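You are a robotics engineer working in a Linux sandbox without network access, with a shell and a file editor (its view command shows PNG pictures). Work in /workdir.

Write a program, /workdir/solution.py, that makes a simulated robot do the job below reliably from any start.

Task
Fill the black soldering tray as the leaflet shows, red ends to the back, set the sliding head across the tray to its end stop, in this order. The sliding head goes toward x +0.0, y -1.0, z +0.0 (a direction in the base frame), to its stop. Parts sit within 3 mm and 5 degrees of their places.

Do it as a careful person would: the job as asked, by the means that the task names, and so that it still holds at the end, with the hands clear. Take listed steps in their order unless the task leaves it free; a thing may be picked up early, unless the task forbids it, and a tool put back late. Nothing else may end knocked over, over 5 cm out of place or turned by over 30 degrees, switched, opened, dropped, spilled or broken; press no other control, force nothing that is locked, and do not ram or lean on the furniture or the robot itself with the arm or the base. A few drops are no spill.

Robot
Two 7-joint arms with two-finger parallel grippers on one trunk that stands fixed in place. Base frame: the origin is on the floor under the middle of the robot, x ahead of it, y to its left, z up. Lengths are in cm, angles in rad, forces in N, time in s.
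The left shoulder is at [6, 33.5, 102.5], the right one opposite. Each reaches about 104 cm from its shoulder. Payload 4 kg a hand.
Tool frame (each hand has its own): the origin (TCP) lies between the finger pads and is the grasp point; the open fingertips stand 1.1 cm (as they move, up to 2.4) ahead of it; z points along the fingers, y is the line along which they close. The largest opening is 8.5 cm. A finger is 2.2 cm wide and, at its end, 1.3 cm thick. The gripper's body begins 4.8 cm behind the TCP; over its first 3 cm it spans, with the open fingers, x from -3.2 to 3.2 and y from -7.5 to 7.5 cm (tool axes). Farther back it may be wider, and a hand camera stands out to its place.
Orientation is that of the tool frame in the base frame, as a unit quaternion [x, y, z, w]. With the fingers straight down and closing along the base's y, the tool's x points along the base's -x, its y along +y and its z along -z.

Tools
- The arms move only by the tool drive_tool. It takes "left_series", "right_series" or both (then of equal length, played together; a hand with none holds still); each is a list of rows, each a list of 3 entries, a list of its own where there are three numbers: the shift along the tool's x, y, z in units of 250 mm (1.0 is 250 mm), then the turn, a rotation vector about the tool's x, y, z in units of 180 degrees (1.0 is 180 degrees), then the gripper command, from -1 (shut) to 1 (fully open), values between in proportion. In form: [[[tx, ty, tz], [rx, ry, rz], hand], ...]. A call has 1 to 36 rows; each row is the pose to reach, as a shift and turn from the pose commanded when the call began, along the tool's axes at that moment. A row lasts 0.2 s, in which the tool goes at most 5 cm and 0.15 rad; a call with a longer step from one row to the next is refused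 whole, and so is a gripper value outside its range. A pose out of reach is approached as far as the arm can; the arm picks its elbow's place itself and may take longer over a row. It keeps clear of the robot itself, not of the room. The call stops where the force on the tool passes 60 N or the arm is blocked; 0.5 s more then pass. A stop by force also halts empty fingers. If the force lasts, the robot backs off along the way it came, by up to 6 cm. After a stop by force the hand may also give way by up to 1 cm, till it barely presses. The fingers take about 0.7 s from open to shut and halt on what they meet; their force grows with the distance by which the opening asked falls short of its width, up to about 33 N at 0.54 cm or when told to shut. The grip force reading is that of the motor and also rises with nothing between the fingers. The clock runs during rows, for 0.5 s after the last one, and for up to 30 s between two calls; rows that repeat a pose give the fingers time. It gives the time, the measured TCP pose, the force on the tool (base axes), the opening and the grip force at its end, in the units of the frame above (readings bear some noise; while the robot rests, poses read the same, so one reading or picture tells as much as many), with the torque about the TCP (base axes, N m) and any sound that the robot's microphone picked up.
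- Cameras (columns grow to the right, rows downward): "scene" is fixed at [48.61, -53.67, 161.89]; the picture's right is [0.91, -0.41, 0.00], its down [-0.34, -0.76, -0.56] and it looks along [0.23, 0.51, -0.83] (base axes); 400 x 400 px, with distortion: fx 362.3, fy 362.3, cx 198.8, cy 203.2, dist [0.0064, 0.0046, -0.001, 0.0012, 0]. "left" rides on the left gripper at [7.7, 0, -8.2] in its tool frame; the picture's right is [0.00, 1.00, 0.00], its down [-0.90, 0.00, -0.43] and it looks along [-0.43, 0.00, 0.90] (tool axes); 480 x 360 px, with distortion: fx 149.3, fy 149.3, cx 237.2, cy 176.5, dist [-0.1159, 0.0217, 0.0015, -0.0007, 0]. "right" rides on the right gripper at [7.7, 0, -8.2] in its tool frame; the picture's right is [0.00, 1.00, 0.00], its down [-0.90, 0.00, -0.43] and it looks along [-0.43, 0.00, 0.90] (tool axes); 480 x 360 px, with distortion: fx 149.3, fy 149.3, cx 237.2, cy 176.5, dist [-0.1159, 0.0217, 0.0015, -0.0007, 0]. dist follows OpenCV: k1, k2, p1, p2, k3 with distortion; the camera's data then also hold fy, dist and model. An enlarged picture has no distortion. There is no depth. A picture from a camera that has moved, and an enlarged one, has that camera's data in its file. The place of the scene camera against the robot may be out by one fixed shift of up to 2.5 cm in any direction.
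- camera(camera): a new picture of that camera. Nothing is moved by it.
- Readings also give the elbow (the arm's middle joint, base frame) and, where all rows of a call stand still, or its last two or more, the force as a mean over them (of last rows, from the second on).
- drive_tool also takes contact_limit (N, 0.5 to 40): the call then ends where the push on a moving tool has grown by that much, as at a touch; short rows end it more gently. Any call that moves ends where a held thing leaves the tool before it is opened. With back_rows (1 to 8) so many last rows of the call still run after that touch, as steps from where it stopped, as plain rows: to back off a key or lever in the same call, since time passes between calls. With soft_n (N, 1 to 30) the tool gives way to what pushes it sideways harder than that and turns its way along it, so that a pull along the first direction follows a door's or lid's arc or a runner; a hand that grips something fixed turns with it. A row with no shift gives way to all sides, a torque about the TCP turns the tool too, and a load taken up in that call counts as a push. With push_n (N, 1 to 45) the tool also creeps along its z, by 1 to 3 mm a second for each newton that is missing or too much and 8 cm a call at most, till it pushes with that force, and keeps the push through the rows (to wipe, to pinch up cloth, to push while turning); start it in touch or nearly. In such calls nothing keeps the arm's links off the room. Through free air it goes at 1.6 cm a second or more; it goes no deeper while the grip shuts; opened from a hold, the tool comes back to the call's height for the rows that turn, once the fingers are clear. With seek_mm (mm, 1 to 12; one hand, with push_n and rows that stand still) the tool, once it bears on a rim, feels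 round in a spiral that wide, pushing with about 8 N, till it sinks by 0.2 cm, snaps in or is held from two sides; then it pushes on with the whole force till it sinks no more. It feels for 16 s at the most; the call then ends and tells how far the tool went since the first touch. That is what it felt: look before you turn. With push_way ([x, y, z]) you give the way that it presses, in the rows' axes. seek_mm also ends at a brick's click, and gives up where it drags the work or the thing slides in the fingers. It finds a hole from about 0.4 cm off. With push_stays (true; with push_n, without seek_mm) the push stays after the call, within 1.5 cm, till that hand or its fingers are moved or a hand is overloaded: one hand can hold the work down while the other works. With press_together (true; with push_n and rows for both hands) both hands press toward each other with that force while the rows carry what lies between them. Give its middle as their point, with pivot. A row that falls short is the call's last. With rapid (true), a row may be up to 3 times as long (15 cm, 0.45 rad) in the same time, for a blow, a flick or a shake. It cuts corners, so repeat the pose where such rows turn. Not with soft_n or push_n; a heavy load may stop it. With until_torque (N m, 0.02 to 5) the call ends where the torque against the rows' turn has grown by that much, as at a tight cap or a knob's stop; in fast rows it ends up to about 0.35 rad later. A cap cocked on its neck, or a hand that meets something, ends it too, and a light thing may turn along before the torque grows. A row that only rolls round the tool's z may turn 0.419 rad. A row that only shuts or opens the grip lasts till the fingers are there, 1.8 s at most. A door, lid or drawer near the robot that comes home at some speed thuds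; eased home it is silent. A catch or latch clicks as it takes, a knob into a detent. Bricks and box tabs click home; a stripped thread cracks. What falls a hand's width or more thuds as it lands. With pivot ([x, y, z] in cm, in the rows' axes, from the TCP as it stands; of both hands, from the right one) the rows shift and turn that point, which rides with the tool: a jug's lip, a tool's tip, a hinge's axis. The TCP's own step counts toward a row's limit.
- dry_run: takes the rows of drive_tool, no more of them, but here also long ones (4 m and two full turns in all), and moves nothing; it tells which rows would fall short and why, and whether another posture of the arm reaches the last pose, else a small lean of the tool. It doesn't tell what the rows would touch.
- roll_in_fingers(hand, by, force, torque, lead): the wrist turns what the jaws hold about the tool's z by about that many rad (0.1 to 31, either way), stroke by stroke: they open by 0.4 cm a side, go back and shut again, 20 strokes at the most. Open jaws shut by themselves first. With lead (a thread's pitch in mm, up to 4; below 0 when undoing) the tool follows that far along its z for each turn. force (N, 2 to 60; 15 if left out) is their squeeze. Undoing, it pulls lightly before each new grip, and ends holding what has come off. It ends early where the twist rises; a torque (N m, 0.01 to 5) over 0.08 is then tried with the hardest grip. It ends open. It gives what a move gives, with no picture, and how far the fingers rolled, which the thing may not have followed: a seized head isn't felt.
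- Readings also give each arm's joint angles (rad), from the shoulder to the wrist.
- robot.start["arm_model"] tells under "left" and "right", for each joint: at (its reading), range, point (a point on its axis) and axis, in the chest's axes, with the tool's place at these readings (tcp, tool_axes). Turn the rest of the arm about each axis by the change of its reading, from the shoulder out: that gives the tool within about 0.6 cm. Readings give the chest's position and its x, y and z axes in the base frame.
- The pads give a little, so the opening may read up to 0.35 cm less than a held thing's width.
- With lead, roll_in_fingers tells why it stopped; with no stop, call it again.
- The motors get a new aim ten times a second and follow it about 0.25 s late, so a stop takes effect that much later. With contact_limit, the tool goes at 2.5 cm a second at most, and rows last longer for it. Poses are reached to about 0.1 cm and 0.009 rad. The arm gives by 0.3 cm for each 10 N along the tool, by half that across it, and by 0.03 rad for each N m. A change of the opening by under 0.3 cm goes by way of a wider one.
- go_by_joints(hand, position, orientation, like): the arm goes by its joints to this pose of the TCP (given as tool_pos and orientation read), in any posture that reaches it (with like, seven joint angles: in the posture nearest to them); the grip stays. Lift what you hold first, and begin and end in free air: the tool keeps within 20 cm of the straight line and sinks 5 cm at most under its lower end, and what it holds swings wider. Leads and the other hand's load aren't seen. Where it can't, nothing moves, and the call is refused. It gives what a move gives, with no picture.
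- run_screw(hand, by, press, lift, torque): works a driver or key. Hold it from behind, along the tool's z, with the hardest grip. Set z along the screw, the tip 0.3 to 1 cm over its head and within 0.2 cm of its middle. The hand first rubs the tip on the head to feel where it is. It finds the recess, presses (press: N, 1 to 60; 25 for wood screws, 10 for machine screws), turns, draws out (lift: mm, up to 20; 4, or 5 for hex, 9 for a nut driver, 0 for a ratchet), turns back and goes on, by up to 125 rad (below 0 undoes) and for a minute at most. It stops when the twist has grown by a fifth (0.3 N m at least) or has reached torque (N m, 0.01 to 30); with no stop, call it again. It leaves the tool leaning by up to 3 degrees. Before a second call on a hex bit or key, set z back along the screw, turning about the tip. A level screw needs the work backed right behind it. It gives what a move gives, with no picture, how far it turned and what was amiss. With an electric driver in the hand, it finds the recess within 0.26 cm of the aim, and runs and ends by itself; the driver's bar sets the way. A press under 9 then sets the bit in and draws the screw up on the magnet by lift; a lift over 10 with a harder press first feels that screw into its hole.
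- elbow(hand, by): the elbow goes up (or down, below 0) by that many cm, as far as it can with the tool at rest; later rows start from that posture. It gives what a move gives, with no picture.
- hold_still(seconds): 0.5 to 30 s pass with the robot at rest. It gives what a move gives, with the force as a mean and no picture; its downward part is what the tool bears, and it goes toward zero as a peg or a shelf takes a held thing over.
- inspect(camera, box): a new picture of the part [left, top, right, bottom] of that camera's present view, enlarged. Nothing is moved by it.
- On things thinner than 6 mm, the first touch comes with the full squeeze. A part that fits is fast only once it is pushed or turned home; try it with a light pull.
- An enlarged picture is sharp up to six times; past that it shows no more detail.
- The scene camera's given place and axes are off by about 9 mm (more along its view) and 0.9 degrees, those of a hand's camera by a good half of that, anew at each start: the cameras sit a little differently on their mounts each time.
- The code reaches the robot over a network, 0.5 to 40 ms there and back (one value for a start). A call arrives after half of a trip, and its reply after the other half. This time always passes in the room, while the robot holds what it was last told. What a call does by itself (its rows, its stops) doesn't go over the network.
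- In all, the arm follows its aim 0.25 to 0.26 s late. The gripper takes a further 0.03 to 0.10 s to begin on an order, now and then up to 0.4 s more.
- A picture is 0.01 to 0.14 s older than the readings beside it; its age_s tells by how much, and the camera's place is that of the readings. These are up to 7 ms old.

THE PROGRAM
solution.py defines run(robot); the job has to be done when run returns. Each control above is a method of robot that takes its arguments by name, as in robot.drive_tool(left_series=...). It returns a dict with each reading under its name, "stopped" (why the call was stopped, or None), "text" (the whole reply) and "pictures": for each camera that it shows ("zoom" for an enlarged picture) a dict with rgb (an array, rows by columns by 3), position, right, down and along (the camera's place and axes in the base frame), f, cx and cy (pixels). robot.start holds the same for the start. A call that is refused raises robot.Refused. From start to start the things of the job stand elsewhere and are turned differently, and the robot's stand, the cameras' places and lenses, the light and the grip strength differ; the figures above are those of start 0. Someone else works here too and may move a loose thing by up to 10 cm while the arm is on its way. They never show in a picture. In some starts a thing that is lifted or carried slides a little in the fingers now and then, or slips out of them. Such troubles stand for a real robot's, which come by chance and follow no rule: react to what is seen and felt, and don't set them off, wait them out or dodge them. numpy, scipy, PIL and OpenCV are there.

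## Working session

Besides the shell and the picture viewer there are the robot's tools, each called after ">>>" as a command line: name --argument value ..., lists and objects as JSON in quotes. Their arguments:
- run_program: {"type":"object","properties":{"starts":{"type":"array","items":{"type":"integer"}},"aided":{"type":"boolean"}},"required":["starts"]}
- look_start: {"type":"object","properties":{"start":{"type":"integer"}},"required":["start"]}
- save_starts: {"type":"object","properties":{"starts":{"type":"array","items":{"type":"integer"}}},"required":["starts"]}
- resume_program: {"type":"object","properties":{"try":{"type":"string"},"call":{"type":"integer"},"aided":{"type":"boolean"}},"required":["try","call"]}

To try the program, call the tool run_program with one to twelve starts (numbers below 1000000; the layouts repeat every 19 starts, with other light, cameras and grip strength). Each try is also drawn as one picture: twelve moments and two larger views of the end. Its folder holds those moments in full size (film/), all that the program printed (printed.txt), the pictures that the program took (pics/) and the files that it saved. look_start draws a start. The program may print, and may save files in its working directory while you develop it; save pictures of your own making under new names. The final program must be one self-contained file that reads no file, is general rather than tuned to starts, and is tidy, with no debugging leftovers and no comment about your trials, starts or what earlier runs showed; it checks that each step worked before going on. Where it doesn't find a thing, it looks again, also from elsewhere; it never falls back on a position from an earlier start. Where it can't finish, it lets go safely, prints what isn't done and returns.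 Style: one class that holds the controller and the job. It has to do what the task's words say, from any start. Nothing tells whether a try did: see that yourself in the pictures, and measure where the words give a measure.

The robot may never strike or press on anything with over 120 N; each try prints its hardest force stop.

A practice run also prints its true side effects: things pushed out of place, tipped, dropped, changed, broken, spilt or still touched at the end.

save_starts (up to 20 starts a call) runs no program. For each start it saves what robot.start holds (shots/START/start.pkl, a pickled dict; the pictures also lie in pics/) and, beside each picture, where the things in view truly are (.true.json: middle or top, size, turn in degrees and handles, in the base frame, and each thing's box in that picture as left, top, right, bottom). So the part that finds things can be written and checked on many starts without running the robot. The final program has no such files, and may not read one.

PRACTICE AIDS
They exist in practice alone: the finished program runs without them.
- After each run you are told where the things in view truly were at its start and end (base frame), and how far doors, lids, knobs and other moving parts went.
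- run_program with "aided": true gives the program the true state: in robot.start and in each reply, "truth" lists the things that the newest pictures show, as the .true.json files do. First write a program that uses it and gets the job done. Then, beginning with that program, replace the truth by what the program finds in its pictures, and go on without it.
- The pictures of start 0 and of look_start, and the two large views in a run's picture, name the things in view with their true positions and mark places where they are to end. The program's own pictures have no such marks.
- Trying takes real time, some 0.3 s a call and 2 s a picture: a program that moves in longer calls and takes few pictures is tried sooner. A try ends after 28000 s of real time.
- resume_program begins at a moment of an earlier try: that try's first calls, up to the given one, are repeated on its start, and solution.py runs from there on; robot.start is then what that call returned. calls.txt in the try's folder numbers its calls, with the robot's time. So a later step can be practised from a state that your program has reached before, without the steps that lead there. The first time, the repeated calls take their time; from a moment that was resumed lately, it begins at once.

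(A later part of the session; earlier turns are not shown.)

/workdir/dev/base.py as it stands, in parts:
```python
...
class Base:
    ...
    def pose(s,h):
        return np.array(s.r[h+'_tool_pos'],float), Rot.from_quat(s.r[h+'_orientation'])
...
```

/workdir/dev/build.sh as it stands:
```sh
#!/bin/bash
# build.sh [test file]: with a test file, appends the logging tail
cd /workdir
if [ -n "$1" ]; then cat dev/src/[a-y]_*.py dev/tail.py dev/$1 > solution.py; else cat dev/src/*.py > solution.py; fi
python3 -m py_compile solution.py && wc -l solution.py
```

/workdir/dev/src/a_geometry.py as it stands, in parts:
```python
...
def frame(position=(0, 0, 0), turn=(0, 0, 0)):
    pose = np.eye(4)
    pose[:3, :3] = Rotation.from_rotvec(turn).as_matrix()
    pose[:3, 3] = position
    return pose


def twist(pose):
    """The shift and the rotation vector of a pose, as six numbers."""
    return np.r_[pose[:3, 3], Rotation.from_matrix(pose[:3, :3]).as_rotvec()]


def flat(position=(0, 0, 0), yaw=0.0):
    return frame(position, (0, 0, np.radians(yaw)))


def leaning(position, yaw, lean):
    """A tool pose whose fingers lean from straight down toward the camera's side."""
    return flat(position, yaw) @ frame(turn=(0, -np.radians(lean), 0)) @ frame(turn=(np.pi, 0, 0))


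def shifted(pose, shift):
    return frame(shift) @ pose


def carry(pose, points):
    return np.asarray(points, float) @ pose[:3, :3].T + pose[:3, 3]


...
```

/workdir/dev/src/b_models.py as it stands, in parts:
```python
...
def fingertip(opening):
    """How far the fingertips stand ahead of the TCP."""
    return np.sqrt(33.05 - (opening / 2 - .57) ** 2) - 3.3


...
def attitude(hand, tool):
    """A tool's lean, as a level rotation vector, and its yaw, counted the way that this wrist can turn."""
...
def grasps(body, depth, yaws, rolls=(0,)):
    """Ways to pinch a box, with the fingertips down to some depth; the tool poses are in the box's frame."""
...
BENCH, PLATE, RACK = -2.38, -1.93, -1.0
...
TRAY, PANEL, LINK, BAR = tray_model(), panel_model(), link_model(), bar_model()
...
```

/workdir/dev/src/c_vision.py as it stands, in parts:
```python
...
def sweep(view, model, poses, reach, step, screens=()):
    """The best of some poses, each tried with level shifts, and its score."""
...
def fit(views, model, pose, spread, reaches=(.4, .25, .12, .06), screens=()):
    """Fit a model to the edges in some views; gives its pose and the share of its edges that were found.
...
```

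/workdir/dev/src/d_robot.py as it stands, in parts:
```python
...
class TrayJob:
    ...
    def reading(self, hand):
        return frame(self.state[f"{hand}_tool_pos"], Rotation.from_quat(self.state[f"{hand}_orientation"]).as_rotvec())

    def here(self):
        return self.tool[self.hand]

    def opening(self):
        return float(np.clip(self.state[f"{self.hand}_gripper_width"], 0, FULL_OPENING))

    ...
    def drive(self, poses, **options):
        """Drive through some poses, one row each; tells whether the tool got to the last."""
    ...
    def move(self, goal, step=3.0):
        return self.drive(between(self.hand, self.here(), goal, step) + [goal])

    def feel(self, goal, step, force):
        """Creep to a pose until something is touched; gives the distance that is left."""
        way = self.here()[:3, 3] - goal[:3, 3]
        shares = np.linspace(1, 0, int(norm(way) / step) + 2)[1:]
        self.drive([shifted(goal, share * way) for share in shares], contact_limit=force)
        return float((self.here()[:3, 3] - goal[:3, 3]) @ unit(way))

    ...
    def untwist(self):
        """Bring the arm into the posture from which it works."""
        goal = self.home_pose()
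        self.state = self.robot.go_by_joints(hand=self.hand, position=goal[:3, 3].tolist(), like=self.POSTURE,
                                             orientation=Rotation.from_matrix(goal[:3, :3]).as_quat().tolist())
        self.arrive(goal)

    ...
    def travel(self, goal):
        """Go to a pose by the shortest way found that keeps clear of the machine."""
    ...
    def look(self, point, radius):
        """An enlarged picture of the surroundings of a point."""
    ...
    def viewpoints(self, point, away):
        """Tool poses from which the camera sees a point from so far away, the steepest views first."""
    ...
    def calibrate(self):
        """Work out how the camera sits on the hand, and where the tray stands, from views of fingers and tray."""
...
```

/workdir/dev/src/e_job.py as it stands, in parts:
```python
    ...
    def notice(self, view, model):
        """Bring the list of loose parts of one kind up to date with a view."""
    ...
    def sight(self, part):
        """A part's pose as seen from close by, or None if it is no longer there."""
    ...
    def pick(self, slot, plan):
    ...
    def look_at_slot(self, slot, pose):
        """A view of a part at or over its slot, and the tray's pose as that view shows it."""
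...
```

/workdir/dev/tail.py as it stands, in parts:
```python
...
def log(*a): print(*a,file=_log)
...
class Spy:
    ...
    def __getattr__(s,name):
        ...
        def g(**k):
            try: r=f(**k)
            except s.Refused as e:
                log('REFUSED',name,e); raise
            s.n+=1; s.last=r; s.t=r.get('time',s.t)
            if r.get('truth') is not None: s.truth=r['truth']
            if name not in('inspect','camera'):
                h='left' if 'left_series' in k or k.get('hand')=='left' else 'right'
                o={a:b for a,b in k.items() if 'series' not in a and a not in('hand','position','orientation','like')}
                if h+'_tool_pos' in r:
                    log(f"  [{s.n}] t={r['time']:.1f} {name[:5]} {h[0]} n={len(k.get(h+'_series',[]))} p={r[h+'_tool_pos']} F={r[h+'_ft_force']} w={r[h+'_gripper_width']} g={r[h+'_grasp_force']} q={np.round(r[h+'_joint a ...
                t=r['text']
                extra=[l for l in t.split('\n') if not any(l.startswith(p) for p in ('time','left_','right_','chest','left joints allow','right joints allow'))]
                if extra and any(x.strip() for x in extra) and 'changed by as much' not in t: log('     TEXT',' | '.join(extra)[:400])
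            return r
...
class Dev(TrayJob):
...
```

```bash
cd /workdir; grep -v '^# off' runs/014_start1/log.txt | grep -A22 '\[131\]' | cut -c1-200;  grep -v '^# off' runs/014_start1/log.txt | grep -A9 '\[98\]' | cut -c1-200; grep -A3 'from(-10, 10' runs/015_start1/log.txt | cut -c1-250 | head; grep TEXT runs/015_start1/log.txt | head -3
```

```text
  [131] t=272.0 drive r n=36 p=[58.54, -18.79, 81.53] F=[0.1, 0.4, 0.2] w=4.79 g=0.0 q=[-0.1, 1.1, -0.9, 1.1, 0.7, 1.4, 2.3]  
  [132] t=273.8 drive r n=6 p=[57.56, -18.14, 81.55] F=[-0.7, 0.2, 1.3] w=4.79 g=0.0 q=[-0.1, 1.1, -0.9, 1.1, 0.7, 1.4, 2.4]  
  [133] look 35 sight right [ 57.1 -18.1  75.5] r=5.8
   truth panel [57.0, -17.9, 75.5] -1.0 0
# sight 1.0 True [ 0.034 -0.305 -0.136  0.     0.004 -0.001]
  [134] t=275.0 drive r n=2 p=[57.57, -17.77, 81.41] F=[0.4, 0.8, -0.2] w=4.79 g=0.1 q=[-0.1, 1.1, -0.9, 1.1, 0.7, 1.4, 2.4]  
  [135] t=278.9 drive r n=17 p=[57.51, -18.05, 77.11] F=[0.1, -0.8, -0.9] w=4.79 g=0.0 q=[-0.1, 1.2, -0.9, 1.1, 0.7, 1.4, 2.4] {'contact_limit': 4} 
  [136] t=279.8 drive r n=1 p=[57.53, -18.05, 77.14] F=[0.7, 0.4, -0.2] w=3.61 g=30.9 q=[-0.1, 1.2, -0.9, 1.1, 0.7, 1.4, 2.4]  
  [137] t=281.5 drive r n=6 p=[57.64, -17.83, 81.33] F=[0.1, -1.2, 0.7] w=3.61 g=30.5 q=[-0.1, 1.1, -0.9, 1.1, 0.7, 1.5, 2.4]  
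  [138] t=286.2 drive r n=36 p=[58.59, -15.43, 82.74] F=[-0.3, -0.6, -0.8] w=0.01 g=24.7 q=[-0.0, 0.9, -0.7, 1.3, 0.5, 1.2, 1.3]  stopped in row 19 (right hand): the held thing left the tool; the comm
     TEXT stopped in row 19 (right hand): the held thing left the tool; the commanded pose is now the measured one
# MISHAP a part slipped out of the fingers
  [139] t=292.5 drive r n=29 p=[51.39, -12.08, 92.79] F=[-0.7, 0.7, -0.2] w=0.01 g=24.8 q=[0.5, 0.4, -0.0, 1.8, 0.3, 0.6, -0.8]  
  [140] look 36 survey right [ 56.5 -12.   73.9] r=16.7
# loose panel [[57.8, 29.1, 75.5, -0.7], [57.7, 22.4, 75.5, 1.2], [57.7, 15.7, 75.5, -179.8], [76.5, -37.1, 74.1, -0.1], [57.9, -16.7, 75.5, 141.6]]
# plan right panel [ 57.875 -16.695  75.478] cost 0.666 room 0.9 att [  9.323  11.753 141.577] 3.6 4.8 [0.  0.  4.2]
  [141] t=300.7 drive r n=35 p=[58.24, -17.2, 81.42] F=[0.5, 0.8, -0.6] w=4.87 g=0.0 q=[-0.2, 1.1, -0.9, 1.2, 0.5, 1.3, 1.9]  
  [142] look 37 sight right [ 57.9 -16.7  75.5] r=5.8
   truth panel [57.8, -16.8, 75.5] -38.0 0
# sight 0.973 True [-0.133 -0.035 -0.188 -0.     0.007  0.005]
  [143] t=301.9 drive r n=2 p=[58.31, -17.09, 81.44] F=[0.9, 0.0, 1.0] w=4.87 g=0.0 q=[-0.2, 1.1, -0.9, 1.2, 0.5, 1.3, 1.9]  
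  [144] t=305.8 drive r n=17 p=[58.23, -16.89, 77.3] F=[-1.2, -0.2, 2.1] w=4.87 g=0.0 q=[-0.2, 1.1, -0.8, 1.2, 0.6, 1.2, 1.9] {'contact_limit': 4} 
  [145] t=306.9 drive r n=1 p=[58.4, -16.87, 77.59] F=[2.7, 2.1, 4.6] w=3.61 g=30.3 q=[-0.2, 1.1, -0.8, 1.2, 0.6, 1.2, 1.9]  
  [98] t=212.8 drive r n=2 p=[56.6, -11.21, 81.66] F=[-0.2, 1.1, 0.4] w=4.78 g=0.1 q=[0.4, 0.7, -0.1, 1.7, 0.3, 0.5, -0.8]  
  [99] t=216.7 drive r n=17 p=[56.71, -11.16, 77.14] F=[0.5, -0.6, -0.4] w=4.78 g=0.1 q=[0.5, 0.8, -0.0, 1.7, 0.4, 0.4, -0.8] {'contact_limit': 4} 
  [100] t=217.6 drive r n=1 p=[56.71, -11.14, 77.15] F=[-0.2, -0.3, 0.1] w=3.59 g=31.3 q=[0.5, 0.8, -0.0, 1.7, 0.4, 0.4, -0.8]  
  [101] t=219.3 drive r n=6 p=[56.78, -11.37, 81.34] F=[0.3, 0.1, -0.4] w=3.59 g=30.9 q=[0.4, 0.7, -0.1, 1.7, 0.3, 0.5, -0.8]  
  [102] t=221.3 drive r n=7 p=[72.99, -11.59, 81.64] F=[-0.1, 0.0, -0.5] w=3.59 g=30.6 q=[0.3, 1.0, -0.2, 1.1, 0.3, 0.9, -0.5]  
  [103] t=222.4 drive r n=3 p=[73.25, -11.55, 80.3] F=[0.6, -0.1, 0.5] w=3.59 g=30.5 q=[0.3, 1.0, -0.2, 1.1, 0.3, 0.8, -0.5]  
  [104] look 29 look_at_slot right [ 73.6 -11.4  77.5] r=5.6
   truth panel [73.5, -11.4, 78.4] 180.0 4
# local tray 1.0 [-0.051  0.115  0.012 -0.     0.     0.001]
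# hold 0.573 [-0.189  0.017 -0.129 -0.    -0.021 -0.008] [-0.18  -0.017  1.899]
M from(-10, 10, 5) true-cmd [ 0.234 -0.003  0.24 ] rot [-0.003 -0.002  0.006] read-cmd [ 0.174 -0.013  0.103] 1.0
  [84] t=101.6 hold_ r n=0 p=[44.28, -12.36, 109.57] F=[0.4, 0.5, 0.2] w=8.52 g=0.0 q=[0.1, 0.3, -0.6, 1.3, 0.2, 1.5, 2.5] {'seconds': 1} 
  [85] look 42 meas left [70.5 -2.  76.4] r=9.0
M hold1 true-cmd [0.233 0.02  0.27 ] rot [-0.003 -0.     0.006] read-cmd [0.164 0.007 0.113] 0.98
     TEXT left hand out of reach, approached as far as the arm can: row 4 (row 4: the arm would meet the other arm; short by 3.2 cm and 0.0 rad)
```

```bash
cd /workdir; grep -v '^# off' runs/014_start1/log.txt | grep -A6 '\[145\]' | cut -c1-200; sed -n '136,148p' runs/014_start1/calls.txt | cut -c1-200; cat runs/014_start1/printed.txt | tail; ls runs/014_start1/pics | head -5; ls runs/014_start1/pics | wc -l
```

```text
  [145] t=306.9 drive r n=1 p=[58.4, -16.87, 77.59] F=[2.7, 2.1, 4.6] w=3.61 g=30.3 q=[-0.2, 1.1, -0.8, 1.2, 0.6, 1.2, 1.9]  
  [146] t=308.7 drive r n=6 p=[58.32, -17.06, 81.45] F=[-0.2, -0.5, -0.1] w=3.61 g=30.8 q=[-0.2, 1.1, -0.9, 1.2, 0.5, 1.3, 1.9]  
  [147] t=313.3 drive r n=36 p=[64.94, -14.21, 83.67] F=[0.1, -0.1, 0.1] w=0.0 g=25.4 q=[0.0, 1.0, -0.6, 1.1, 0.4, 1.1, 0.9]  stopped in row 20 (right hand): the held thing left the tool; the commande
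     TEXT stopped in row 20 (right hand): the held thing left the tool; the commanded pose is now the measured one
# MISHAP a part slipped out of the fingers
  [148] t=319.2 drive r n=27 p=[66.01, -7.66, 92.89] F=[0.9, 0.8, 0.5] w=0.0 g=25.2 q=[0.6, 0.8, 0.1, 1.1, 0.3, 1.1, -1.1]  
  [149] look 38 survey right [ 70.5 -10.1  73.9] r=16.7
136 279.8 s drive_tool
137 281.5 s drive_tool
138 286.2 s drive_tool
139 292.5 s drive_tool
140 292.6 s inspect
141 300.7 s drive_tool
142 300.7 s inspect
143 301.9 s drive_tool
144 305.8 s drive_tool
145 306.9 s drive_tool
146 308.7 s drive_tool
147 313.3 s drive_tool
148 319.2 s drive_tool
NOT DONE a panel would not go into its place
000_left.json
000_left.png
000_right.json
000_right.png
000_scene.json
170
```

```bash
cd /workdir; cat > dev/t_ins.py <<'E'
def run(robot):
    j=Dev(Spy(robot))
    for j.hand in ('right','left'): j.untwist()
    j.calibrate()
    # floor depth in an empty pocket
    j.asked['left']=4.2
    g=j.tray@leaning((-3.16,3.1,fingertip(4.2)+2.5),0,0)
    j.travel(shifted(g,(0,0,2))); j.move(g)
    j.feel(shifted(g,(0,0,-5)),.1,3); log('M floor',carry(inv(j.tray)@j.here(),(0,0,fingertip(j.opening()))))
    j.move(shifted(g,(0,0,2)))
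    j.survey=None
    pt=carry(j.tray,(-14,8,BENCH)); j.travel(next(j.viewpoints(pt,29))); j.notice(j.look(pt,16),PANEL)
    part=min((p for p in j.loose if p.pose[0,0]>0),key=lambda p:abs(p.pose[1,3]-8))
    j.asked['left']=4.8
    g=part.pose@leaning((0,0,fingertip(4.8)+2),0,0)
    j.travel(shifted(g,(0,0,1))); part.pose=j.sight(part); g=part.pose@leaning((0,0,fingertip(4.8)+2),0,0)
    j.move(g); j.feel(shifted(g,(0,0,-4)),.1,3); log('M rack floor',carry(inv(part.pose)@j.here(),(0,0,fingertip(j.opening()))))
    j.move(shifted(g,(0,0,2)))
    grasp=min(grasps(PANEL.bounds,-.95,(0,)),key=lambda w:abs(np.degrees(attitude('left',w.tool)[1])+10))
    slot=j.slots[-7]
    j.pick(slot,Record(part=part,grasp=grasp,hand='left',cost=0,room=1,way=np.array([0,0,4.2])))
    slot.pose=flat((-3.16,3.1,-.32))
    def hold(tag):
        v,tray=j.look_at_slot(slot,j.here()@j.held.hold)
        e=v.tool@j.held.hold; p,_=sweep(v,PANEL,[e],.4,.08); p,q=fit([v],PANEL,p,(.3,.1,.3,.003,.1,.02),(.25,.15,.1,.06))
        j.held.hold=inv(v.tool)@p
        log('M',tag,round(j.robot.t),'hold',twist(j.held.hold@inv(frame(turn=twist(inv(grasp.tool))[3:]))),'rel',twist(inv(tray@slot.pose)@p),round(q,2))
    def goal(): return j.tray@slot.pose@inv(j.held.hold)
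    j.travel(shifted(goal(),(0,0,4))); j.move(shifted(goal(),(0,0,2.5)),1.); hold('first')
    for k in range(3): j.state=j.robot.hold_still(seconds=15); hold('wait')
    def F(): return np.round(j.state['left_ft_force'],1)
    for method in ('wobble','push12','seek'):
        for d in ((0,0),(.15,0),(-.15,0),(0,.15),(.25,0),(0,-.25),(.2,.2)):
            g=shifted(goal(),(*d,0))
            j.move(shifted(g,(.3*-1,0,2.5)),1.); j.move(shifted(g,(-.3,0,.9)),1.)
            if method=='push12':
                j.move(shifted(g,(0,0,.8))); j.feel(shifted(g,(0,0,-.1)),.1,12)
            elif method=='wobble':
                n=18; j.move(shifted(g,(0,0,.8)))
                j.drive([shifted(g,(.15*np.cos(k*1.05),.15*np.sin(k*1.05),.6-.7*k/n)) for k in range(n+1)]+[shifted(g,(0,0,-.1))],contact_limit=15)
            else:
                j.move(shifted(g,(0,0,.7))); a=j.here()
                j.state=j.robot.drive_tool(left_series=[[[0,0,0],[0,0,0],-1]]*5,push_n=8,seek_mm=4,push_way=(a[:3,:3].T@(0,0,-1)).tolist())
                j.tool['left']=j.reading('left'); j.averaged['left']=1
            log('M  ',method,d,'left',round(j.reading('left')[2,3]-g[2,3],2),F(),(j.state['stopped'] or '')[:40]); hold('   in')
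            j.move(shifted(j.here(),(0,0,1.)),1.); j.move(shifted(j.here(),(-.3,0,1.5)),1.)
E
dev/build.sh t_ins.py
```

```text
1040 solution.py
```

>>> run_program --starts '[6]' --aided true

```text
start 6: the program ran to its end; ended at 374 s after 188 calls; force stops 1, the hardest at 60 N; side effects: st panel3 is still touched; picture: runs/016_start6/film.png
truly, at the start (base frame, cm): red-ended solar panel middle [55.1, 23.9, 75.5], turned 179.0 degrees; red-ended solar panel middle [55.0, 17.2, 75.5], turned -179.0 degrees; red-ended solar panel middle [54.9, 10.5, 75.5], turned 0.0 degrees; red-ended solar panel middle [54.8, 3.8, 75.5], turned 178.0 degrees; red-ended solar panel middle [54.7, -2.9, 75.5], turned -2.0 degrees; red-ended solar panel middle [54.6, -9.6, 75.5], turned 179.0 degrees; red-ended solar panel middle [54.5, -16.3, 75.5], turned 177.0 degrees; red-ended solar panel middle [54.5, -23.0, 75.5], turned -1.0 degrees; copper link middle [61.0, 28.5, 74.7], turned 9.0 degrees; copper link middle [67.6, 34.0, 74.7], turned 6.0 degrees; copper link middle [71.9, 36.0, 74.7], turned 1.0 degrees; hold-down bar middle [73.8, -29.8, 74.6], turned 1.0 degrees; hold-down bar middle [67.7, -39.2, 74.6], turned -3.0 degrees; sliding head middle [76.1, 21.0, 85.6], slid to 0.0 (shut 0.0, open 41.0); long panel board middle [54.8, 0.4, 74.7], turned -91.0 degrees; red test lead middle [59.5, 47.8, 74.3]
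truly, at the end (base frame, cm): red-ended solar panel middle [55.1, 23.9, 75.5], turned 179.0 degrees; red-ended solar panel middle [55.0, 17.2, 75.5], turned -179.0 degrees; red-ended solar panel middle [54.9, 10.5, 75.5], turned 0.0 degrees; red-ended solar panel middle [66.9, 1.2, 79.4], turned -180.0 degrees; red-ended solar panel middle [54.7, -2.9, 75.5], turned -2.0 degrees; red-ended solar panel middle [54.6, -9.6, 75.5], turned 179.0 degrees; red-ended solar panel middle [54.5, -16.3, 75.5], turned 177.0 degrees; red-ended solar panel middle [54.5, -23.0, 75.5], turned -1.0 degrees; copper link middle [61.0, 28.5, 74.7], turned 9.0 degrees; copper link middle [67.6, 34.0, 74.7], turned 6.0 degrees; copper link middle [71.9, 36.0, 74.7], turned 1.0 degrees; hold-down bar middle [73.8, -29.8, 74.6], turned 1.0 degrees; hold-down bar middle [67.7, -39.2, 74.6], turned -3.0 degrees; sliding head middle [76.1, 21.0, 85.6], slid to 0.0 (shut 0.0, open 41.0); long panel board middle [54.8, 0.4, 74.7], turned -91.0 degrees; leaflet middle [100.5, 10.4, 87.3], turned -72.0 degrees
truly, parts that move: sliding head slides from 0 (shut) to 410 (open) mm: 0 at the start, 0 to 0 on the way, 0 at the end
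```

```bash
cd /workdir; grep '^M\|TEXT\|NOT\|REF' runs/016_start6/log.txt | cut -c1-230
```

```text
M floor [-3.199  3.154 -1.328]
M rack floor [-0.066 -0.009 -1.185]
M first 87 hold [-0.177  0.     1.617  0.    -0.014 -0.001] rel [-0.029  0.008  2.289  0.     0.012 -0.002] 0.95
M wait 103 hold [-0.177  0.002  1.626  0.    -0.013 -0.001] rel [-0.015  0.016  2.281  0.     0.01  -0.004] 0.97
M wait 118 hold [-0.18   0.002  1.622 -0.    -0.012  0.   ] rel [-0.025  0.014  2.285  0.     0.009 -0.005] 0.94
M wait 134 hold [-0.179  0.002  1.628  0.    -0.013 -0.001] rel [-0.016  0.014  2.282  0.     0.01  -0.004] 0.97
M   wobble (0, 0) left -0.16 [-4.3  0.4  1.5] 
M    in 142 hold [-0.209  0.005  1.654  0.    -0.015 -0.   ] rel [-0.018 -0.054 -0.166  0.     0.003 -0.003] 0.83
M   wobble (0.15, 0) left -0.02 [-8.3  0.2  2.5] 
M    in 152 hold [-0.171  0.004  1.614  0.    -0.012  0.   ] rel [ 0.006 -0.061  0.009 -0.    -0.003 -0.002] 0.84
M   wobble (-0.15, 0) left -0.15 [-0.6 -0.2 -0.9] 
M    in 162 hold [-0.181  0.001  1.622  0.    -0.011 -0.   ] rel [-0.005  0.057 -0.101 -0.    -0.001  0.001] 0.86
M   wobble (0, 0.15) left -0.08 [-4.2 -1.9 -0.6] 
M    in 171 hold [-0.196  0.003  1.637  0.    -0.012 -0.001] rel [-0.008  0.058 -0.137 -0.     0.002 -0.001] 0.85
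M   wobble (0.25, 0) left 0.71 [-2.5  1.6  9.3] 
M    in 181 hold [ 0.32  -0.03   1.38   0.002  0.106 -0.012] rel [ 0.97  -0.035  1.005  0.002 -0.124  0.009] 0.34
M   wobble (0, -0.25) left 0.21 [2.8 0.3 5.1] 
M    in 191 hold [ 0.369  0.019  1.337  0.001  0.141 -0.008] rel [ 0.451 -0.358  0.255 -0.001 -0.036 -0.007] 0.3
M   wobble (0.2, 0.2) left -0.03 [ 2.8 -3.9  1.7] 
M    in 201 hold [ 0.429  0.019  1.334 -0.     0.117  0.004] rel [ 0.528  0.016  0.    -0.     0.023 -0.011] 0.35
M   push12 (0, 0) left 0.25 [ 1.4 -0.1  5.3] 
M    in 209 hold [ 0.327  0.015  1.261  0.001  0.087 -0.005] rel [0.083 0.031 0.272 0.    0.031 0.005] 0.3
M   push12 (0.15, 0) left 0.15 [0.1 1.5 6.3] 
M    in 217 hold [-0.226  0.01   1.147 -0.002  0.013  0.008] rel [-0.146 -0.029  0.155 -0.001  0.074 -0.015] 0.73
M   push12 (-0.15, 0) left 0.25 [-3.7  1.4  6.5] 
M    in 225 hold [-0.231  0.008  1.149 -0.003  0.001  0.007] rel [-0.042 -0.031  0.219 -0.001  0.011 -0.001] 0.71
M   push12 (0, 0.15) left 0.21 [-5.6 -0.4  7.7] 
M    in 232 hold [-0.233  0.008  1.148 -0.004 -0.001  0.006] rel [-0.028  0.053  0.2   -0.001  0.002 -0.002] 0.69
M   push12 (0.25, 0) left 0.69 [-4.3  3.5 12.1] 
M    in 240 hold [ 0.259 -0.009  1.038 -0.002  0.057 -0.006] rel [ 0.929 -0.029  0.868  0.003 -0.068  0.01 ] 0.28
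M   push12 (0, -0.25) left 0.3 [-2.6  1.1  9.5] 
M    in 248 hold [ 0.377  0.012  0.799 -0.002  0.132  0.   ] rel [ 0.224 -0.391  0.565  0.    -0.075 -0.007] 0.23
M   push12 (0.2, 0.2) left 0.61 [-1.   0.7  0.8] stopped in row 9 (left hand): the force 
M    in 256 hold [ 0.8    0.002  0.778 -0.003  0.156  0.004] rel [ 0.808  0.196  0.536 -0.003 -0.025 -0.01 ] 0.31
     TEXT stops so far: 1, the hardest at 60 N | stopped in row 2 (left hand): the force on the tool passed its limit at 60 N (the readings are from after the stop); the commanded pose is now the measured one
     TEXT the left tool went since the first touch: [-0.17, -0.2, 0.0] | stops so far: 1, the hardest at 60 N | stopped in row 5 (left hand): it sank and bears again, or is held from two sides; the commanded pose is now the measur
M   seek (0, 0) left 0.55 [-0.4  0.   0. ] stopped in row 5 (left hand): it sank an
M    in 270 hold [ 0.754  0.     0.772 -0.003  0.19   0.002] rel [ 0.053 -0.359  0.471 -0.003 -0.017  0.027] 0.29
     TEXT stops so far: 1, the hardest at 60 N
     TEXT stops so far: 1, the hardest at 60 N
     TEXT stops so far: 1, the hardest at 60 N
     TEXT stops so far: 1, the hardest at 60 N
     TEXT stops so far: 1, the hardest at 60 N
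     TEXT the left tool went since the first touch: [-0.15, -0.31, -0.01] | stops so far: 1, the hardest at 60 N
M   seek (0.15, 0) left 0.41 [ 0.5 -3.9  7.3] 
M    in 293 hold [ 0.804  0.024  0.668 -0.004  0.204  0.023] rel [ 0.062 -0.367  0.556 -0.004 -0.03  -0.019] 0.26
     TEXT stops so far: 1, the hardest at 60 N
     TEXT stops so far: 1, the hardest at 60 N
     TEXT stops so far: 1, the hardest at 60 N
     TEXT stops so far: 1, the hardest at 60 N
     TEXT stops so far: 1, the hardest at 60 N
     TEXT the left tool went since the first touch: [-0.63, -0.69, -0.16] | stops so far: 1, the hardest at 60 N
M   seek (-0.15, 0) left 2.08 [-0.3 -2.   7.7] 
M    in 304 hold [ 0.42   0.005  0.729 -0.002  0.177  0.001] rel [-1.421 -0.935  1.86  -0.002  0.029 -0.052] 0.37
     TEXT stops so far: 1, the hardest at 60 N
     TEXT stops so far: 1, the hardest at 60 N
     TEXT stops so far: 1, the hardest at 60 N
     TEXT stops so far: 1, the hardest at 60 N
     TEXT stops so far: 1, the hardest at 60 N
     TEXT the left tool went since the first touch: [-0.33, -0.48, 0.0] | stops so far: 1, the hardest at 60 N
M   seek (0, 0.15) left 0.58 [ 3.3 -1.7  7. ] 
M    in 327 hold [-0.232 -0.004  0.647 -0.002  0.166 -0.   ] rel [-0.786 -0.318  0.592 -0.     0.002  0.035] 0.72
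     TEXT stops so far: 1, the hardest at 60 N
     TEXT stops so far: 1, the hardest at 60 N
     TEXT stops so far: 1, the hardest at 60 N
     TEXT stops so far: 1, the hardest at 60 N
     TEXT stops so far: 1, the hardest at 60 N
     TEXT the left tool went since the first touch: [-1.04, 0.47, 0.01] | stops so far: 1, the hardest at 60 N
M   seek (0.25, 0) left 0.64 [ 0.8 -4.2  6.5] 
M    in 343 hold [-0.277 -0.004  0.657 -0.003  0.143  0.001] rel [-1.059  0.297  0.579 -0.006  0.014 -0.016] 0.72
     TEXT stops so far: 1, the hardest at 60 N
     TEXT stops so far: 1, the hardest at 60 N
     TEXT stops so far: 1, the hardest at 60 N
     TEXT stops so far: 1, the hardest at 60 N
     TEXT stops so far: 1, the hardest at 60 N
     TEXT the left tool went since the first touch: [-1.0, -0.15, 0.01] | stops so far: 1, the hardest at 60 N
M   seek (0, -0.25) left 0.64 [-1.   0.3  7. ] 
M    in 360 hold [-0.272 -0.004  0.646 -0.003  0.138  0.004] rel [-1.02  -0.426  0.607 -0.002  0.005 -0.022] 0.71
     TEXT stops so far: 1, the hardest at 60 N
     TEXT stops so far: 1, the hardest at 60 N
     TEXT stops so far: 1, the hardest at 60 N
     TEXT stops so far: 1, the hardest at 60 N
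     TEXT stops so far: 1, the hardest at 60 N
     TEXT the left tool went since the first touch: [-0.3, 0.14, 0.07] | stops so far: 1, the hardest at 60 N | stopped in row 5 (left hand): it sank and bears again, or is held from two sides; the commanded pose is now the measur
M   seek (0.2, 0.2) left 0.82 [-0.6 -0.2  0.3] stopped in row 5 (left hand): it sank an
M    in 372 hold [-0.272 -0.005  0.644 -0.003  0.141  0.004] rel [-0.315  0.22   0.679 -0.004 -0.017 -0.   ] 0.68
     TEXT stops so far: 1, the hardest at 60 N
     TEXT stops so far: 1, the hardest at 60 N
```

```bash
cd /workdir; sed -i "s/            if any_placeholder//" dev/tail.py; python3 - <<'E'
s=open('/workdir/dev/tail.py').read()
s=s.replace("('time','left_','right_','chest','left joints allow','right joints allow')","('time','left_','right_','chest','left joints allow','right joints allow','stops so far')")
open('/workdir/dev/tail.py','w').write(s)
E
cat > dev/t_prec.py <<'E'
def run(robot):
    j=Dev(Spy(robot))
    for j.hand in ('right','left'): j.untwist()
    j.calibrate()
    base=j.tray@leaning((-4,2,7),0,0)
    j.travel(base)
    def arrive(aim):
        j.tool['left']=aim; return True
    j.arrive=arrive
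    base=j.here()
    def meas(tag):
        v=j.look(j.tray[:3,3]+(0,2,0),9)
        T,_=sweep(v,TRAY,[shifted(j.tray,(0,0,z)) for z in np.arange(0,4,.25)],.4,.1) if 'creep' in tag else (j.tray,0)
        T,q=fit([v],TRAY,T,(.3,.3,.3,.0005,.0005,.02),(.25,.15,.1,.06))
        log('M',tag.ljust(22),'true-cmd',-(T[:3,3]-j.tray[:3,3]),'read-cmd',j.reading('left')[:3,3]-j.here()[:3,3],round(q,2),j.state['left_joint angles'])
    meas('start')
    for k in range(10): j.drive([shifted(j.here(),(0,.015,0))]); meas('tiny y')
    for k in range(8): j.drive([shifted(j.here(),(0,0,-.04))]); meas('tiny z')
    for k in range(6):
        j.move(shifted(j.here(),(0,0,1)),1.); meas('up')
        j.move(shifted(j.here(),(0,0,-1)),1.); meas('down')
    for k in range(4):
        j.move(base); meas('base')
        j.drive([j.here()]*2,push_n=3); meas('creep')
        j.drive([j.here()]*2,push_n=3); meas('creep')
        j.tool['left']=shifted(j.here(),(0,0,j.reading('left')[2,3]-j.here()[2,3]))
E
dev/build.sh t_prec.py
```

```text
1020 solution.py
```

>>> run_program --starts '[6]' --aided true

```text
start 6: the program ran to its end; ended at 99 s after 100 calls; force stops 0; side effects: none; picture: runs/017_start6/film.png
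truly, at the start (base frame, cm): red-ended solar panel middle [55.1, 23.9, 75.5], turned 179.0 degrees; red-ended solar panel middle [55.0, 17.2, 75.5], turned -179.0 degrees; red-ended solar panel middle [54.9, 10.5, 75.5], turned 0.0 degrees; red-ended solar panel middle [54.8, 3.8, 75.5], turned 178.0 degrees; red-ended solar panel middle [54.7, -2.9, 75.5], turned -2.0 degrees; red-ended solar panel middle [54.6, -9.6, 75.5], turned 179.0 degrees; red-ended solar panel middle [54.5, -16.3, 75.5], turned 177.0 degrees; red-ended solar panel middle [54.5, -23.0, 75.5], turned -1.0 degrees; copper link middle [61.0, 28.5, 74.7], turned 9.0 degrees; copper link middle [67.6, 34.0, 74.7], turned 6.0 degrees; copper link middle [71.9, 36.0, 74.7], turned 1.0 degrees; hold-down bar middle [73.8, -29.8, 74.6], turned 1.0 degrees; hold-down bar middle [67.7, -39.2, 74.6], turned -3.0 degrees; sliding head middle [76.1, 21.0, 85.6], slid to 0.0 (shut 0.0, open 41.0); long panel board middle [54.8, 0.4, 74.7], turned -91.0 degrees; red test lead middle [59.5, 47.8, 74.3]
truly, at the end (base frame, cm): red-ended solar panel middle [55.1, 23.9, 75.5], turned 179.0 degrees; red-ended solar panel middle [55.0, 17.2, 75.5], turned -179.0 degrees; red-ended solar panel middle [54.9, 10.5, 75.5], turned 0.0 degrees; red-ended solar panel middle [54.8, 3.8, 75.5], turned 178.0 degrees; red-ended solar panel middle [54.7, -2.9, 75.5], turned -2.0 degrees; red-ended solar panel middle [54.6, -9.6, 75.5], turned 179.0 degrees; red-ended solar panel middle [54.5, -16.3, 75.5], turned 177.0 degrees; red-ended solar panel middle [54.5, -23.0, 75.5], turned -1.0 degrees; copper link middle [61.0, 28.5, 74.7], turned 9.0 degrees; copper link middle [67.6, 34.0, 74.7], turned 6.0 degrees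; copper link middle [71.9, 36.0, 74.7], turned 1.0 degrees; hold-down bar middle [73.8, -29.8, 74.6], turned 1.0 degrees; hold-down bar middle [67.7, -39.2, 74.6], turned -3.0 degrees; sliding head middle [76.1, 21.0, 85.6], slid to 0.0 (shut 0.0, open 41.0); long panel board middle [54.8, 0.4, 74.7], turned -91.0 degrees; leaflet middle [100.5, 10.4, 87.3], turned -72.0 degrees
truly, parts that move: sliding head slides from 0 (shut) to 410 (open) mm: 0 at the start, 0 to 0 on the way, 0 at the end
```

```bash
cd /workdir; grep '^M\|TEXT\|NOT\|REF' runs/017_start6/log.txt | cut -c1-230
```

```text
M start                  true-cmd [-0.022 -0.042 -0.062] read-cmd [-0.136 -0.046  0.004] 0.91 [0.487, 1.131, -0.035, 0.639, 0.03, 1.374, -0.504]
M tiny y                 true-cmd [-0.023 -0.057 -0.016] read-cmd [-0.136 -0.061  0.034] 0.9 [0.487, 1.129, -0.035, 0.639, 0.03, 1.374, -0.503]
M tiny y                 true-cmd [ 0.06  -0.1   -0.146] read-cmd [-0.096 -0.116 -0.076] 0.93 [0.487, 1.134, -0.035, 0.632, 0.03, 1.375, -0.503]
M tiny y                 true-cmd [ 0.073 -0.121 -0.105] read-cmd [-0.086 -0.131 -0.036] 0.91 [0.487, 1.134, -0.035, 0.632, 0.03, 1.375, -0.503]
M tiny y                 true-cmd [ 0.067 -0.132 -0.023] read-cmd [ 0.124 -0.056  0.014] 0.93 [0.487, 1.134, -0.035, 0.63, 0.03, 1.377, -0.503]
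M tiny y                 true-cmd [ 0.061 -0.143 -0.037] read-cmd [ 0.124 -0.071  0.004] 0.93 [0.487, 1.133, -0.035, 0.632, 0.03, 1.377, -0.503]
M tiny y                 true-cmd [ 0.056 -0.159 -0.046] read-cmd [ 0.114 -0.086 -0.006] 0.95 [0.487, 1.133, -0.035, 0.632, 0.03, 1.377, -0.503]
M tiny y                 true-cmd [-0.026 -0.149  0.096] read-cmd [ 0.024 -0.001  0.054] 0.91 [0.487, 1.127, -0.035, 0.639, 0.03, 1.374, -0.503]
M tiny y                 true-cmd [-0.027 -0.161 -0.017] read-cmd [-0.126 -0.086  0.004] 0.88 [0.487, 1.129, -0.035, 0.639, 0.03, 1.374, -0.503]
M tiny y                 true-cmd [ 0.103 -0.102 -0.011] read-cmd [ 0.014 -0.021 -0.136] 0.93 [0.485, 1.133, -0.035, 0.632, 0.03, 1.377, -0.501]
M tiny y                 true-cmd [ 0.005 -0.082  0.101] read-cmd [0.024 0.004 0.104] 0.89 [0.485, 1.127, -0.035, 0.641, 0.03, 1.374, -0.501]
M tiny z                 true-cmd [ 0.129 -0.005 -0.032] read-cmd [0.134 0.004 0.034] 0.93 [0.483, 1.133, -0.035, 0.634, 0.03, 1.375, -0.499]
M tiny z                 true-cmd [ 0.023  0.027 -0.057] read-cmd [-0.016 -0.096 -0.046] 0.87 [0.483, 1.129, -0.035, 0.644, 0.03, 1.368, -0.501]
M tiny z                 true-cmd [ 0.039  0.016 -0.007] read-cmd [ 0.004 -0.106  0.014] 0.86 [0.483, 1.129, -0.035, 0.644, 0.03, 1.368, -0.501]
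M tiny z                 true-cmd [0.033 0.018 0.023] read-cmd [ 0.004 -0.106  0.044] 0.9 [0.483, 1.129, -0.035, 0.644, 0.03, 1.368, -0.501]
M tiny z                 true-cmd [-0.005 -0.079 -0.048] read-cmd [ 0.014 -0.116 -0.016] 0.88 [0.485, 1.131, -0.035, 0.644, 0.03, 1.367, -0.503]
M tiny z                 true-cmd [ 0.006 -0.074  0.01 ] read-cmd [ 0.024 -0.106  0.044] 0.88 [0.485, 1.131, -0.035, 0.644, 0.03, 1.367, -0.501]
M tiny z                 true-cmd [-0.001 -0.073  0.051] read-cmd [ 0.024 -0.106  0.084] 0.93 [0.485, 1.131, -0.035, 0.644, 0.03, 1.367, -0.501]
M tiny z                 true-cmd [ 0.003 -0.073  0.086] read-cmd [ 0.014 -0.106  0.124] 0.88 [0.485, 1.131, -0.035, 0.644, 0.03, 1.367, -0.501]
M up                     true-cmd [ 0.052 -0.196  0.008] read-cmd [ 0.044 -0.096  0.134] 0.93 [0.487, 1.127, -0.035, 0.623, 0.03, 1.393, -0.503]
M down                   true-cmd [-0.121 -0.127 -0.025] read-cmd [-0.116  0.024  0.014] 0.84 [0.487, 1.129, -0.035, 0.653, 0.03, 1.361, -0.503]
M up                     true-cmd [ 0.021 -0.092 -0.067] read-cmd [ 0.084 -0.096 -0.036] 0.92 [0.485, 1.124, -0.035, 0.63, 0.028, 1.386, -0.501]
M down                   true-cmd [ 0.009 -0.076 -0.125] read-cmd [-0.016 -0.036  0.064] 0.88 [0.485, 1.133, -0.033, 0.644, 0.028, 1.365, -0.501]
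M up                     true-cmd [ 0.097 -0.127 -0.131] read-cmd [ 0.034  0.064 -0.006] 0.93 [0.487, 1.129, -0.033, 0.623, 0.028, 1.389, -0.501]
M down                   true-cmd [ 0.08  -0.202 -0.115] read-cmd [-0.066 -0.126 -0.116] 0.93 [0.487, 1.138, -0.033, 0.634, 0.028, 1.37, -0.503]
M up                     true-cmd [ 0.121 -0.105 -0.179] read-cmd [ 0.014 -0.086 -0.156] 0.93 [0.485, 1.129, -0.033, 0.623, 0.028, 1.389, -0.501]
M down                   true-cmd [ 0.046 -0.072 -0.18 ] read-cmd [-0.016  0.054 -0.046] 0.87 [0.485, 1.134, -0.033, 0.644, 0.028, 1.365, -0.501]
M up                     true-cmd [ 0.022 -0.167 -0.183] read-cmd [-0.106 -0.136  0.024] 0.92 [0.487, 1.127, -0.033, 0.628, 0.028, 1.386, -0.501]
M down                   true-cmd [ 0.032 -0.126 -0.094] read-cmd [-0.076 -0.076 -0.026] 0.88 [0.487, 1.134, -0.033, 0.641, 0.028, 1.367, -0.501]
M up                     true-cmd [-0.028 -0.109 -0.023] read-cmd [-0.156  0.064  0.014] 0.93 [0.487, 1.122, -0.033, 0.632, 0.028, 1.386, -0.501]
M down                   true-cmd [-0.105 -0.065 -0.181] read-cmd [-0.146 -0.066 -0.096] 0.89 [0.487, 1.129, -0.031, 0.654, 0.028, 1.358, -0.501]
M base                   true-cmd [-0.121 -0.026 -0.151] read-cmd [-0.106 -0.026 -0.096] 0.89 [0.489, 1.127, -0.031, 0.649, 0.028, 1.365, -0.503]
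M creep                  true-cmd [-0.073 -0.038 -0.445] read-cmd [-0.096  0.014 -0.466] 0.89 [0.489, 1.133, -0.031, 0.648, 0.026, 1.363, -0.503]
M creep                  true-cmd [-0.052 -0.047 -0.697] read-cmd [-0.106 -0.036 -0.726] 0.89 [0.489, 1.134, -0.031, 0.649, 0.026, 1.358, -0.503]
M base                   true-cmd [-0.111  0.056  0.074] read-cmd [-0.236  0.194  0.124] 0.89 [0.487, 1.124, -0.031, 0.648, 0.026, 1.37, -0.501]
M creep                  true-cmd [-0.091  0.066 -0.245] read-cmd [-0.036  0.134 -0.116] 0.89 [0.487, 1.129, -0.031, 0.649, 0.026, 1.365, -0.501]
M creep                  true-cmd [-0.065  0.052 -0.535] read-cmd [-0.296  0.004 -0.476] 0.92 [0.487, 1.131, -0.031, 0.651, 0.026, 1.36, -0.501]
M base                   true-cmd [-0.072  0.055  0.102] read-cmd [-0.196  0.104  0.124] 0.92 [0.487, 1.124, -0.031, 0.646, 0.026, 1.37, -0.501]
M creep                  true-cmd [-0.084  0.066 -0.223] read-cmd [-0.116  0.044 -0.196] 0.87 [0.487, 1.129, -0.031, 0.648, 0.026, 1.365, -0.501]
M creep                  true-cmd [-0.056  0.051 -0.514] read-cmd [-0.126  0.144 -0.516] 0.9 [0.487, 1.131, -0.031, 0.651, 0.026, 1.36, -0.501]
M base                   true-cmd [-0.038  0.041  0.063] read-cmd [-0.136  0.054  0.184] 0.88 [0.487, 1.126, -0.031, 0.644, 0.026, 1.37, -0.501]
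M creep                  true-cmd [-0.065  0.057 -0.327] read-cmd [-0.046  0.154 -0.256] 0.94 [0.487, 1.131, -0.031, 0.648, 0.026, 1.365, -0.501]
M creep                  true-cmd [-0.033  0.044 -0.568] read-cmd [-0.036  0.064 -0.446] 0.88 [0.487, 1.133, -0.031, 0.649, 0.026, 1.36, -0.501]
```

```bash
cd /workdir; python3 - <<'E'
s=open('/workdir/dev/t_prec.py').read()
s=s[:s.index("    meas('start')")]+'''    meas('start')
    def soft(d,n=1,**k):
        a=j.here(); j.drive([shifted(a,np.array(d)*(i+1)/n) for i in range(n)],**k)
    for k in range(4): soft((0,.04,0),soft_n=30); meas('soft tiny y')
    for k in range(3): soft((-.04,0,0),soft_n=30); meas('soft tiny x')
    for k in range(3):
        soft((0,0,2),4,soft_n=30); meas('soft up')
        soft((0,0,-2),10,soft_n=30); meas('soft down')
    for k in range(2):
        soft((.3,-.3,0),2,soft_n=30); meas('soft side')
        soft((-.3,.3,0),2,soft_n=30); meas('soft back')
    for k in range(2):
        try:
            soft((0,0,2),4,soft_n=30,contact_limit=4); meas('softc up')
            soft((0,0,-2),20,soft_n=30,contact_limit=4); meas('softc down')
        except robot.Refused as e: log('M refused',e)
    for k in range(2):
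        soft((0,0,0),2,soft_n=30); meas('soft zero')
    for k in range(2):
        soft((0,0,0),2); meas('plain zero')
    j.asked['left']=5; soft((0,0,0),1); meas('plain grip')
    j.asked['left']=6; soft((0,0,0),1); meas('plain grip')
    soft((0,0,1),2); meas('plain up')
    soft((0,0,-1),2,soft_n=30); meas('soft down')
    j.drive([j.here()@flat(yaw=.5)],soft_n=30); meas('soft turn')
    j.drive([j.here()@flat(yaw=.5)],soft_n=30); meas('soft turn')
    for k in range(3): soft((0,.1,0),2,push_n=1); meas('creep y')
'''
s=s.replace(",j.state['left_joint angles'])",",'yaw',round(twist(inv(j.tray)@T)[5],4),j.state['left_ft_force'])")
open('/workdir/dev/t_prec.py','w').write(s)
E
dev/build.sh t_prec.py
```

```text
1036 solution.py
```

>>> run_program --starts '[6]' --aided true

```text
start 6: the program ran to its end; ended at 100 s after 84 calls; force stops 0; side effects: none; picture: runs/018_start6/film.png
truly, at the start (base frame, cm): red-ended solar panel middle [55.1, 23.9, 75.5], turned 179.0 degrees; red-ended solar panel middle [55.0, 17.2, 75.5], turned -179.0 degrees; red-ended solar panel middle [54.9, 10.5, 75.5], turned 0.0 degrees; red-ended solar panel middle [54.8, 3.8, 75.5], turned 178.0 degrees; red-ended solar panel middle [54.7, -2.9, 75.5], turned -2.0 degrees; red-ended solar panel middle [54.6, -9.6, 75.5], turned 179.0 degrees; red-ended solar panel middle [54.5, -16.3, 75.5], turned 177.0 degrees; red-ended solar panel middle [54.5, -23.0, 75.5], turned -1.0 degrees; copper link middle [61.0, 28.5, 74.7], turned 9.0 degrees; copper link middle [67.6, 34.0, 74.7], turned 6.0 degrees; copper link middle [71.9, 36.0, 74.7], turned 1.0 degrees; hold-down bar middle [73.8, -29.8, 74.6], turned 1.0 degrees; hold-down bar middle [67.7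, -39.2, 74.6], turned -3.0 degrees; sliding head middle [76.1, 21.0, 85.6], slid to 0.0 (shut 0.0, open 41.0); long panel board middle [54.8, 0.4, 74.7], turned -91.0 degrees; red test lead middle [59.5, 47.8, 74.3]
truly, at the end (base frame, cm): red-ended solar panel middle [55.1, 23.9, 75.5], turned 179.0 degrees; red-ended solar panel middle [55.0, 17.2, 75.5], turned -179.0 degrees; red-ended solar panel middle [54.9, 10.5, 75.5], turned 0.0 degrees; red-ended solar panel middle [54.8, 3.8, 75.5], turned 178.0 degrees; red-ended solar panel middle [54.7, -2.9, 75.5], turned -2.0 degrees; red-ended solar panel middle [54.6, -9.6, 75.5], turned 179.0 degrees; red-ended solar panel middle [54.5, -16.3, 75.5], turned 177.0 degrees; red-ended solar panel middle [54.5, -23.0, 75.5], turned -1.0 degrees; copper link middle [61.0, 28.5, 74.7], turned 9.0 degrees; copper link middle [67.6, 34.0, 74.7], turned 6.0 degrees; hold-down bar middle [73.8, -29.8, 74.6], turned 1.0 degrees; hold-down bar middle [67.7, -39.2, 74.6], turned -3.0 degrees; sliding head middle [76.1, 21.0, 85.6], slid to 0.0 (shut 0.0, open 41.0); long panel board middle [54.8, 0.4, 74.7], turned -91.0 degrees; leaflet middle [100.5, 10.4, 87.3], turned -72.0 degrees; new brush middle [62.5, -48.0, 76.3], turned -90.0 degrees
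truly, parts that move: sliding head slides from 0 (shut) to 410 (open) mm: 0 at the start, 0 to 0 on the way, 0 at the end
```

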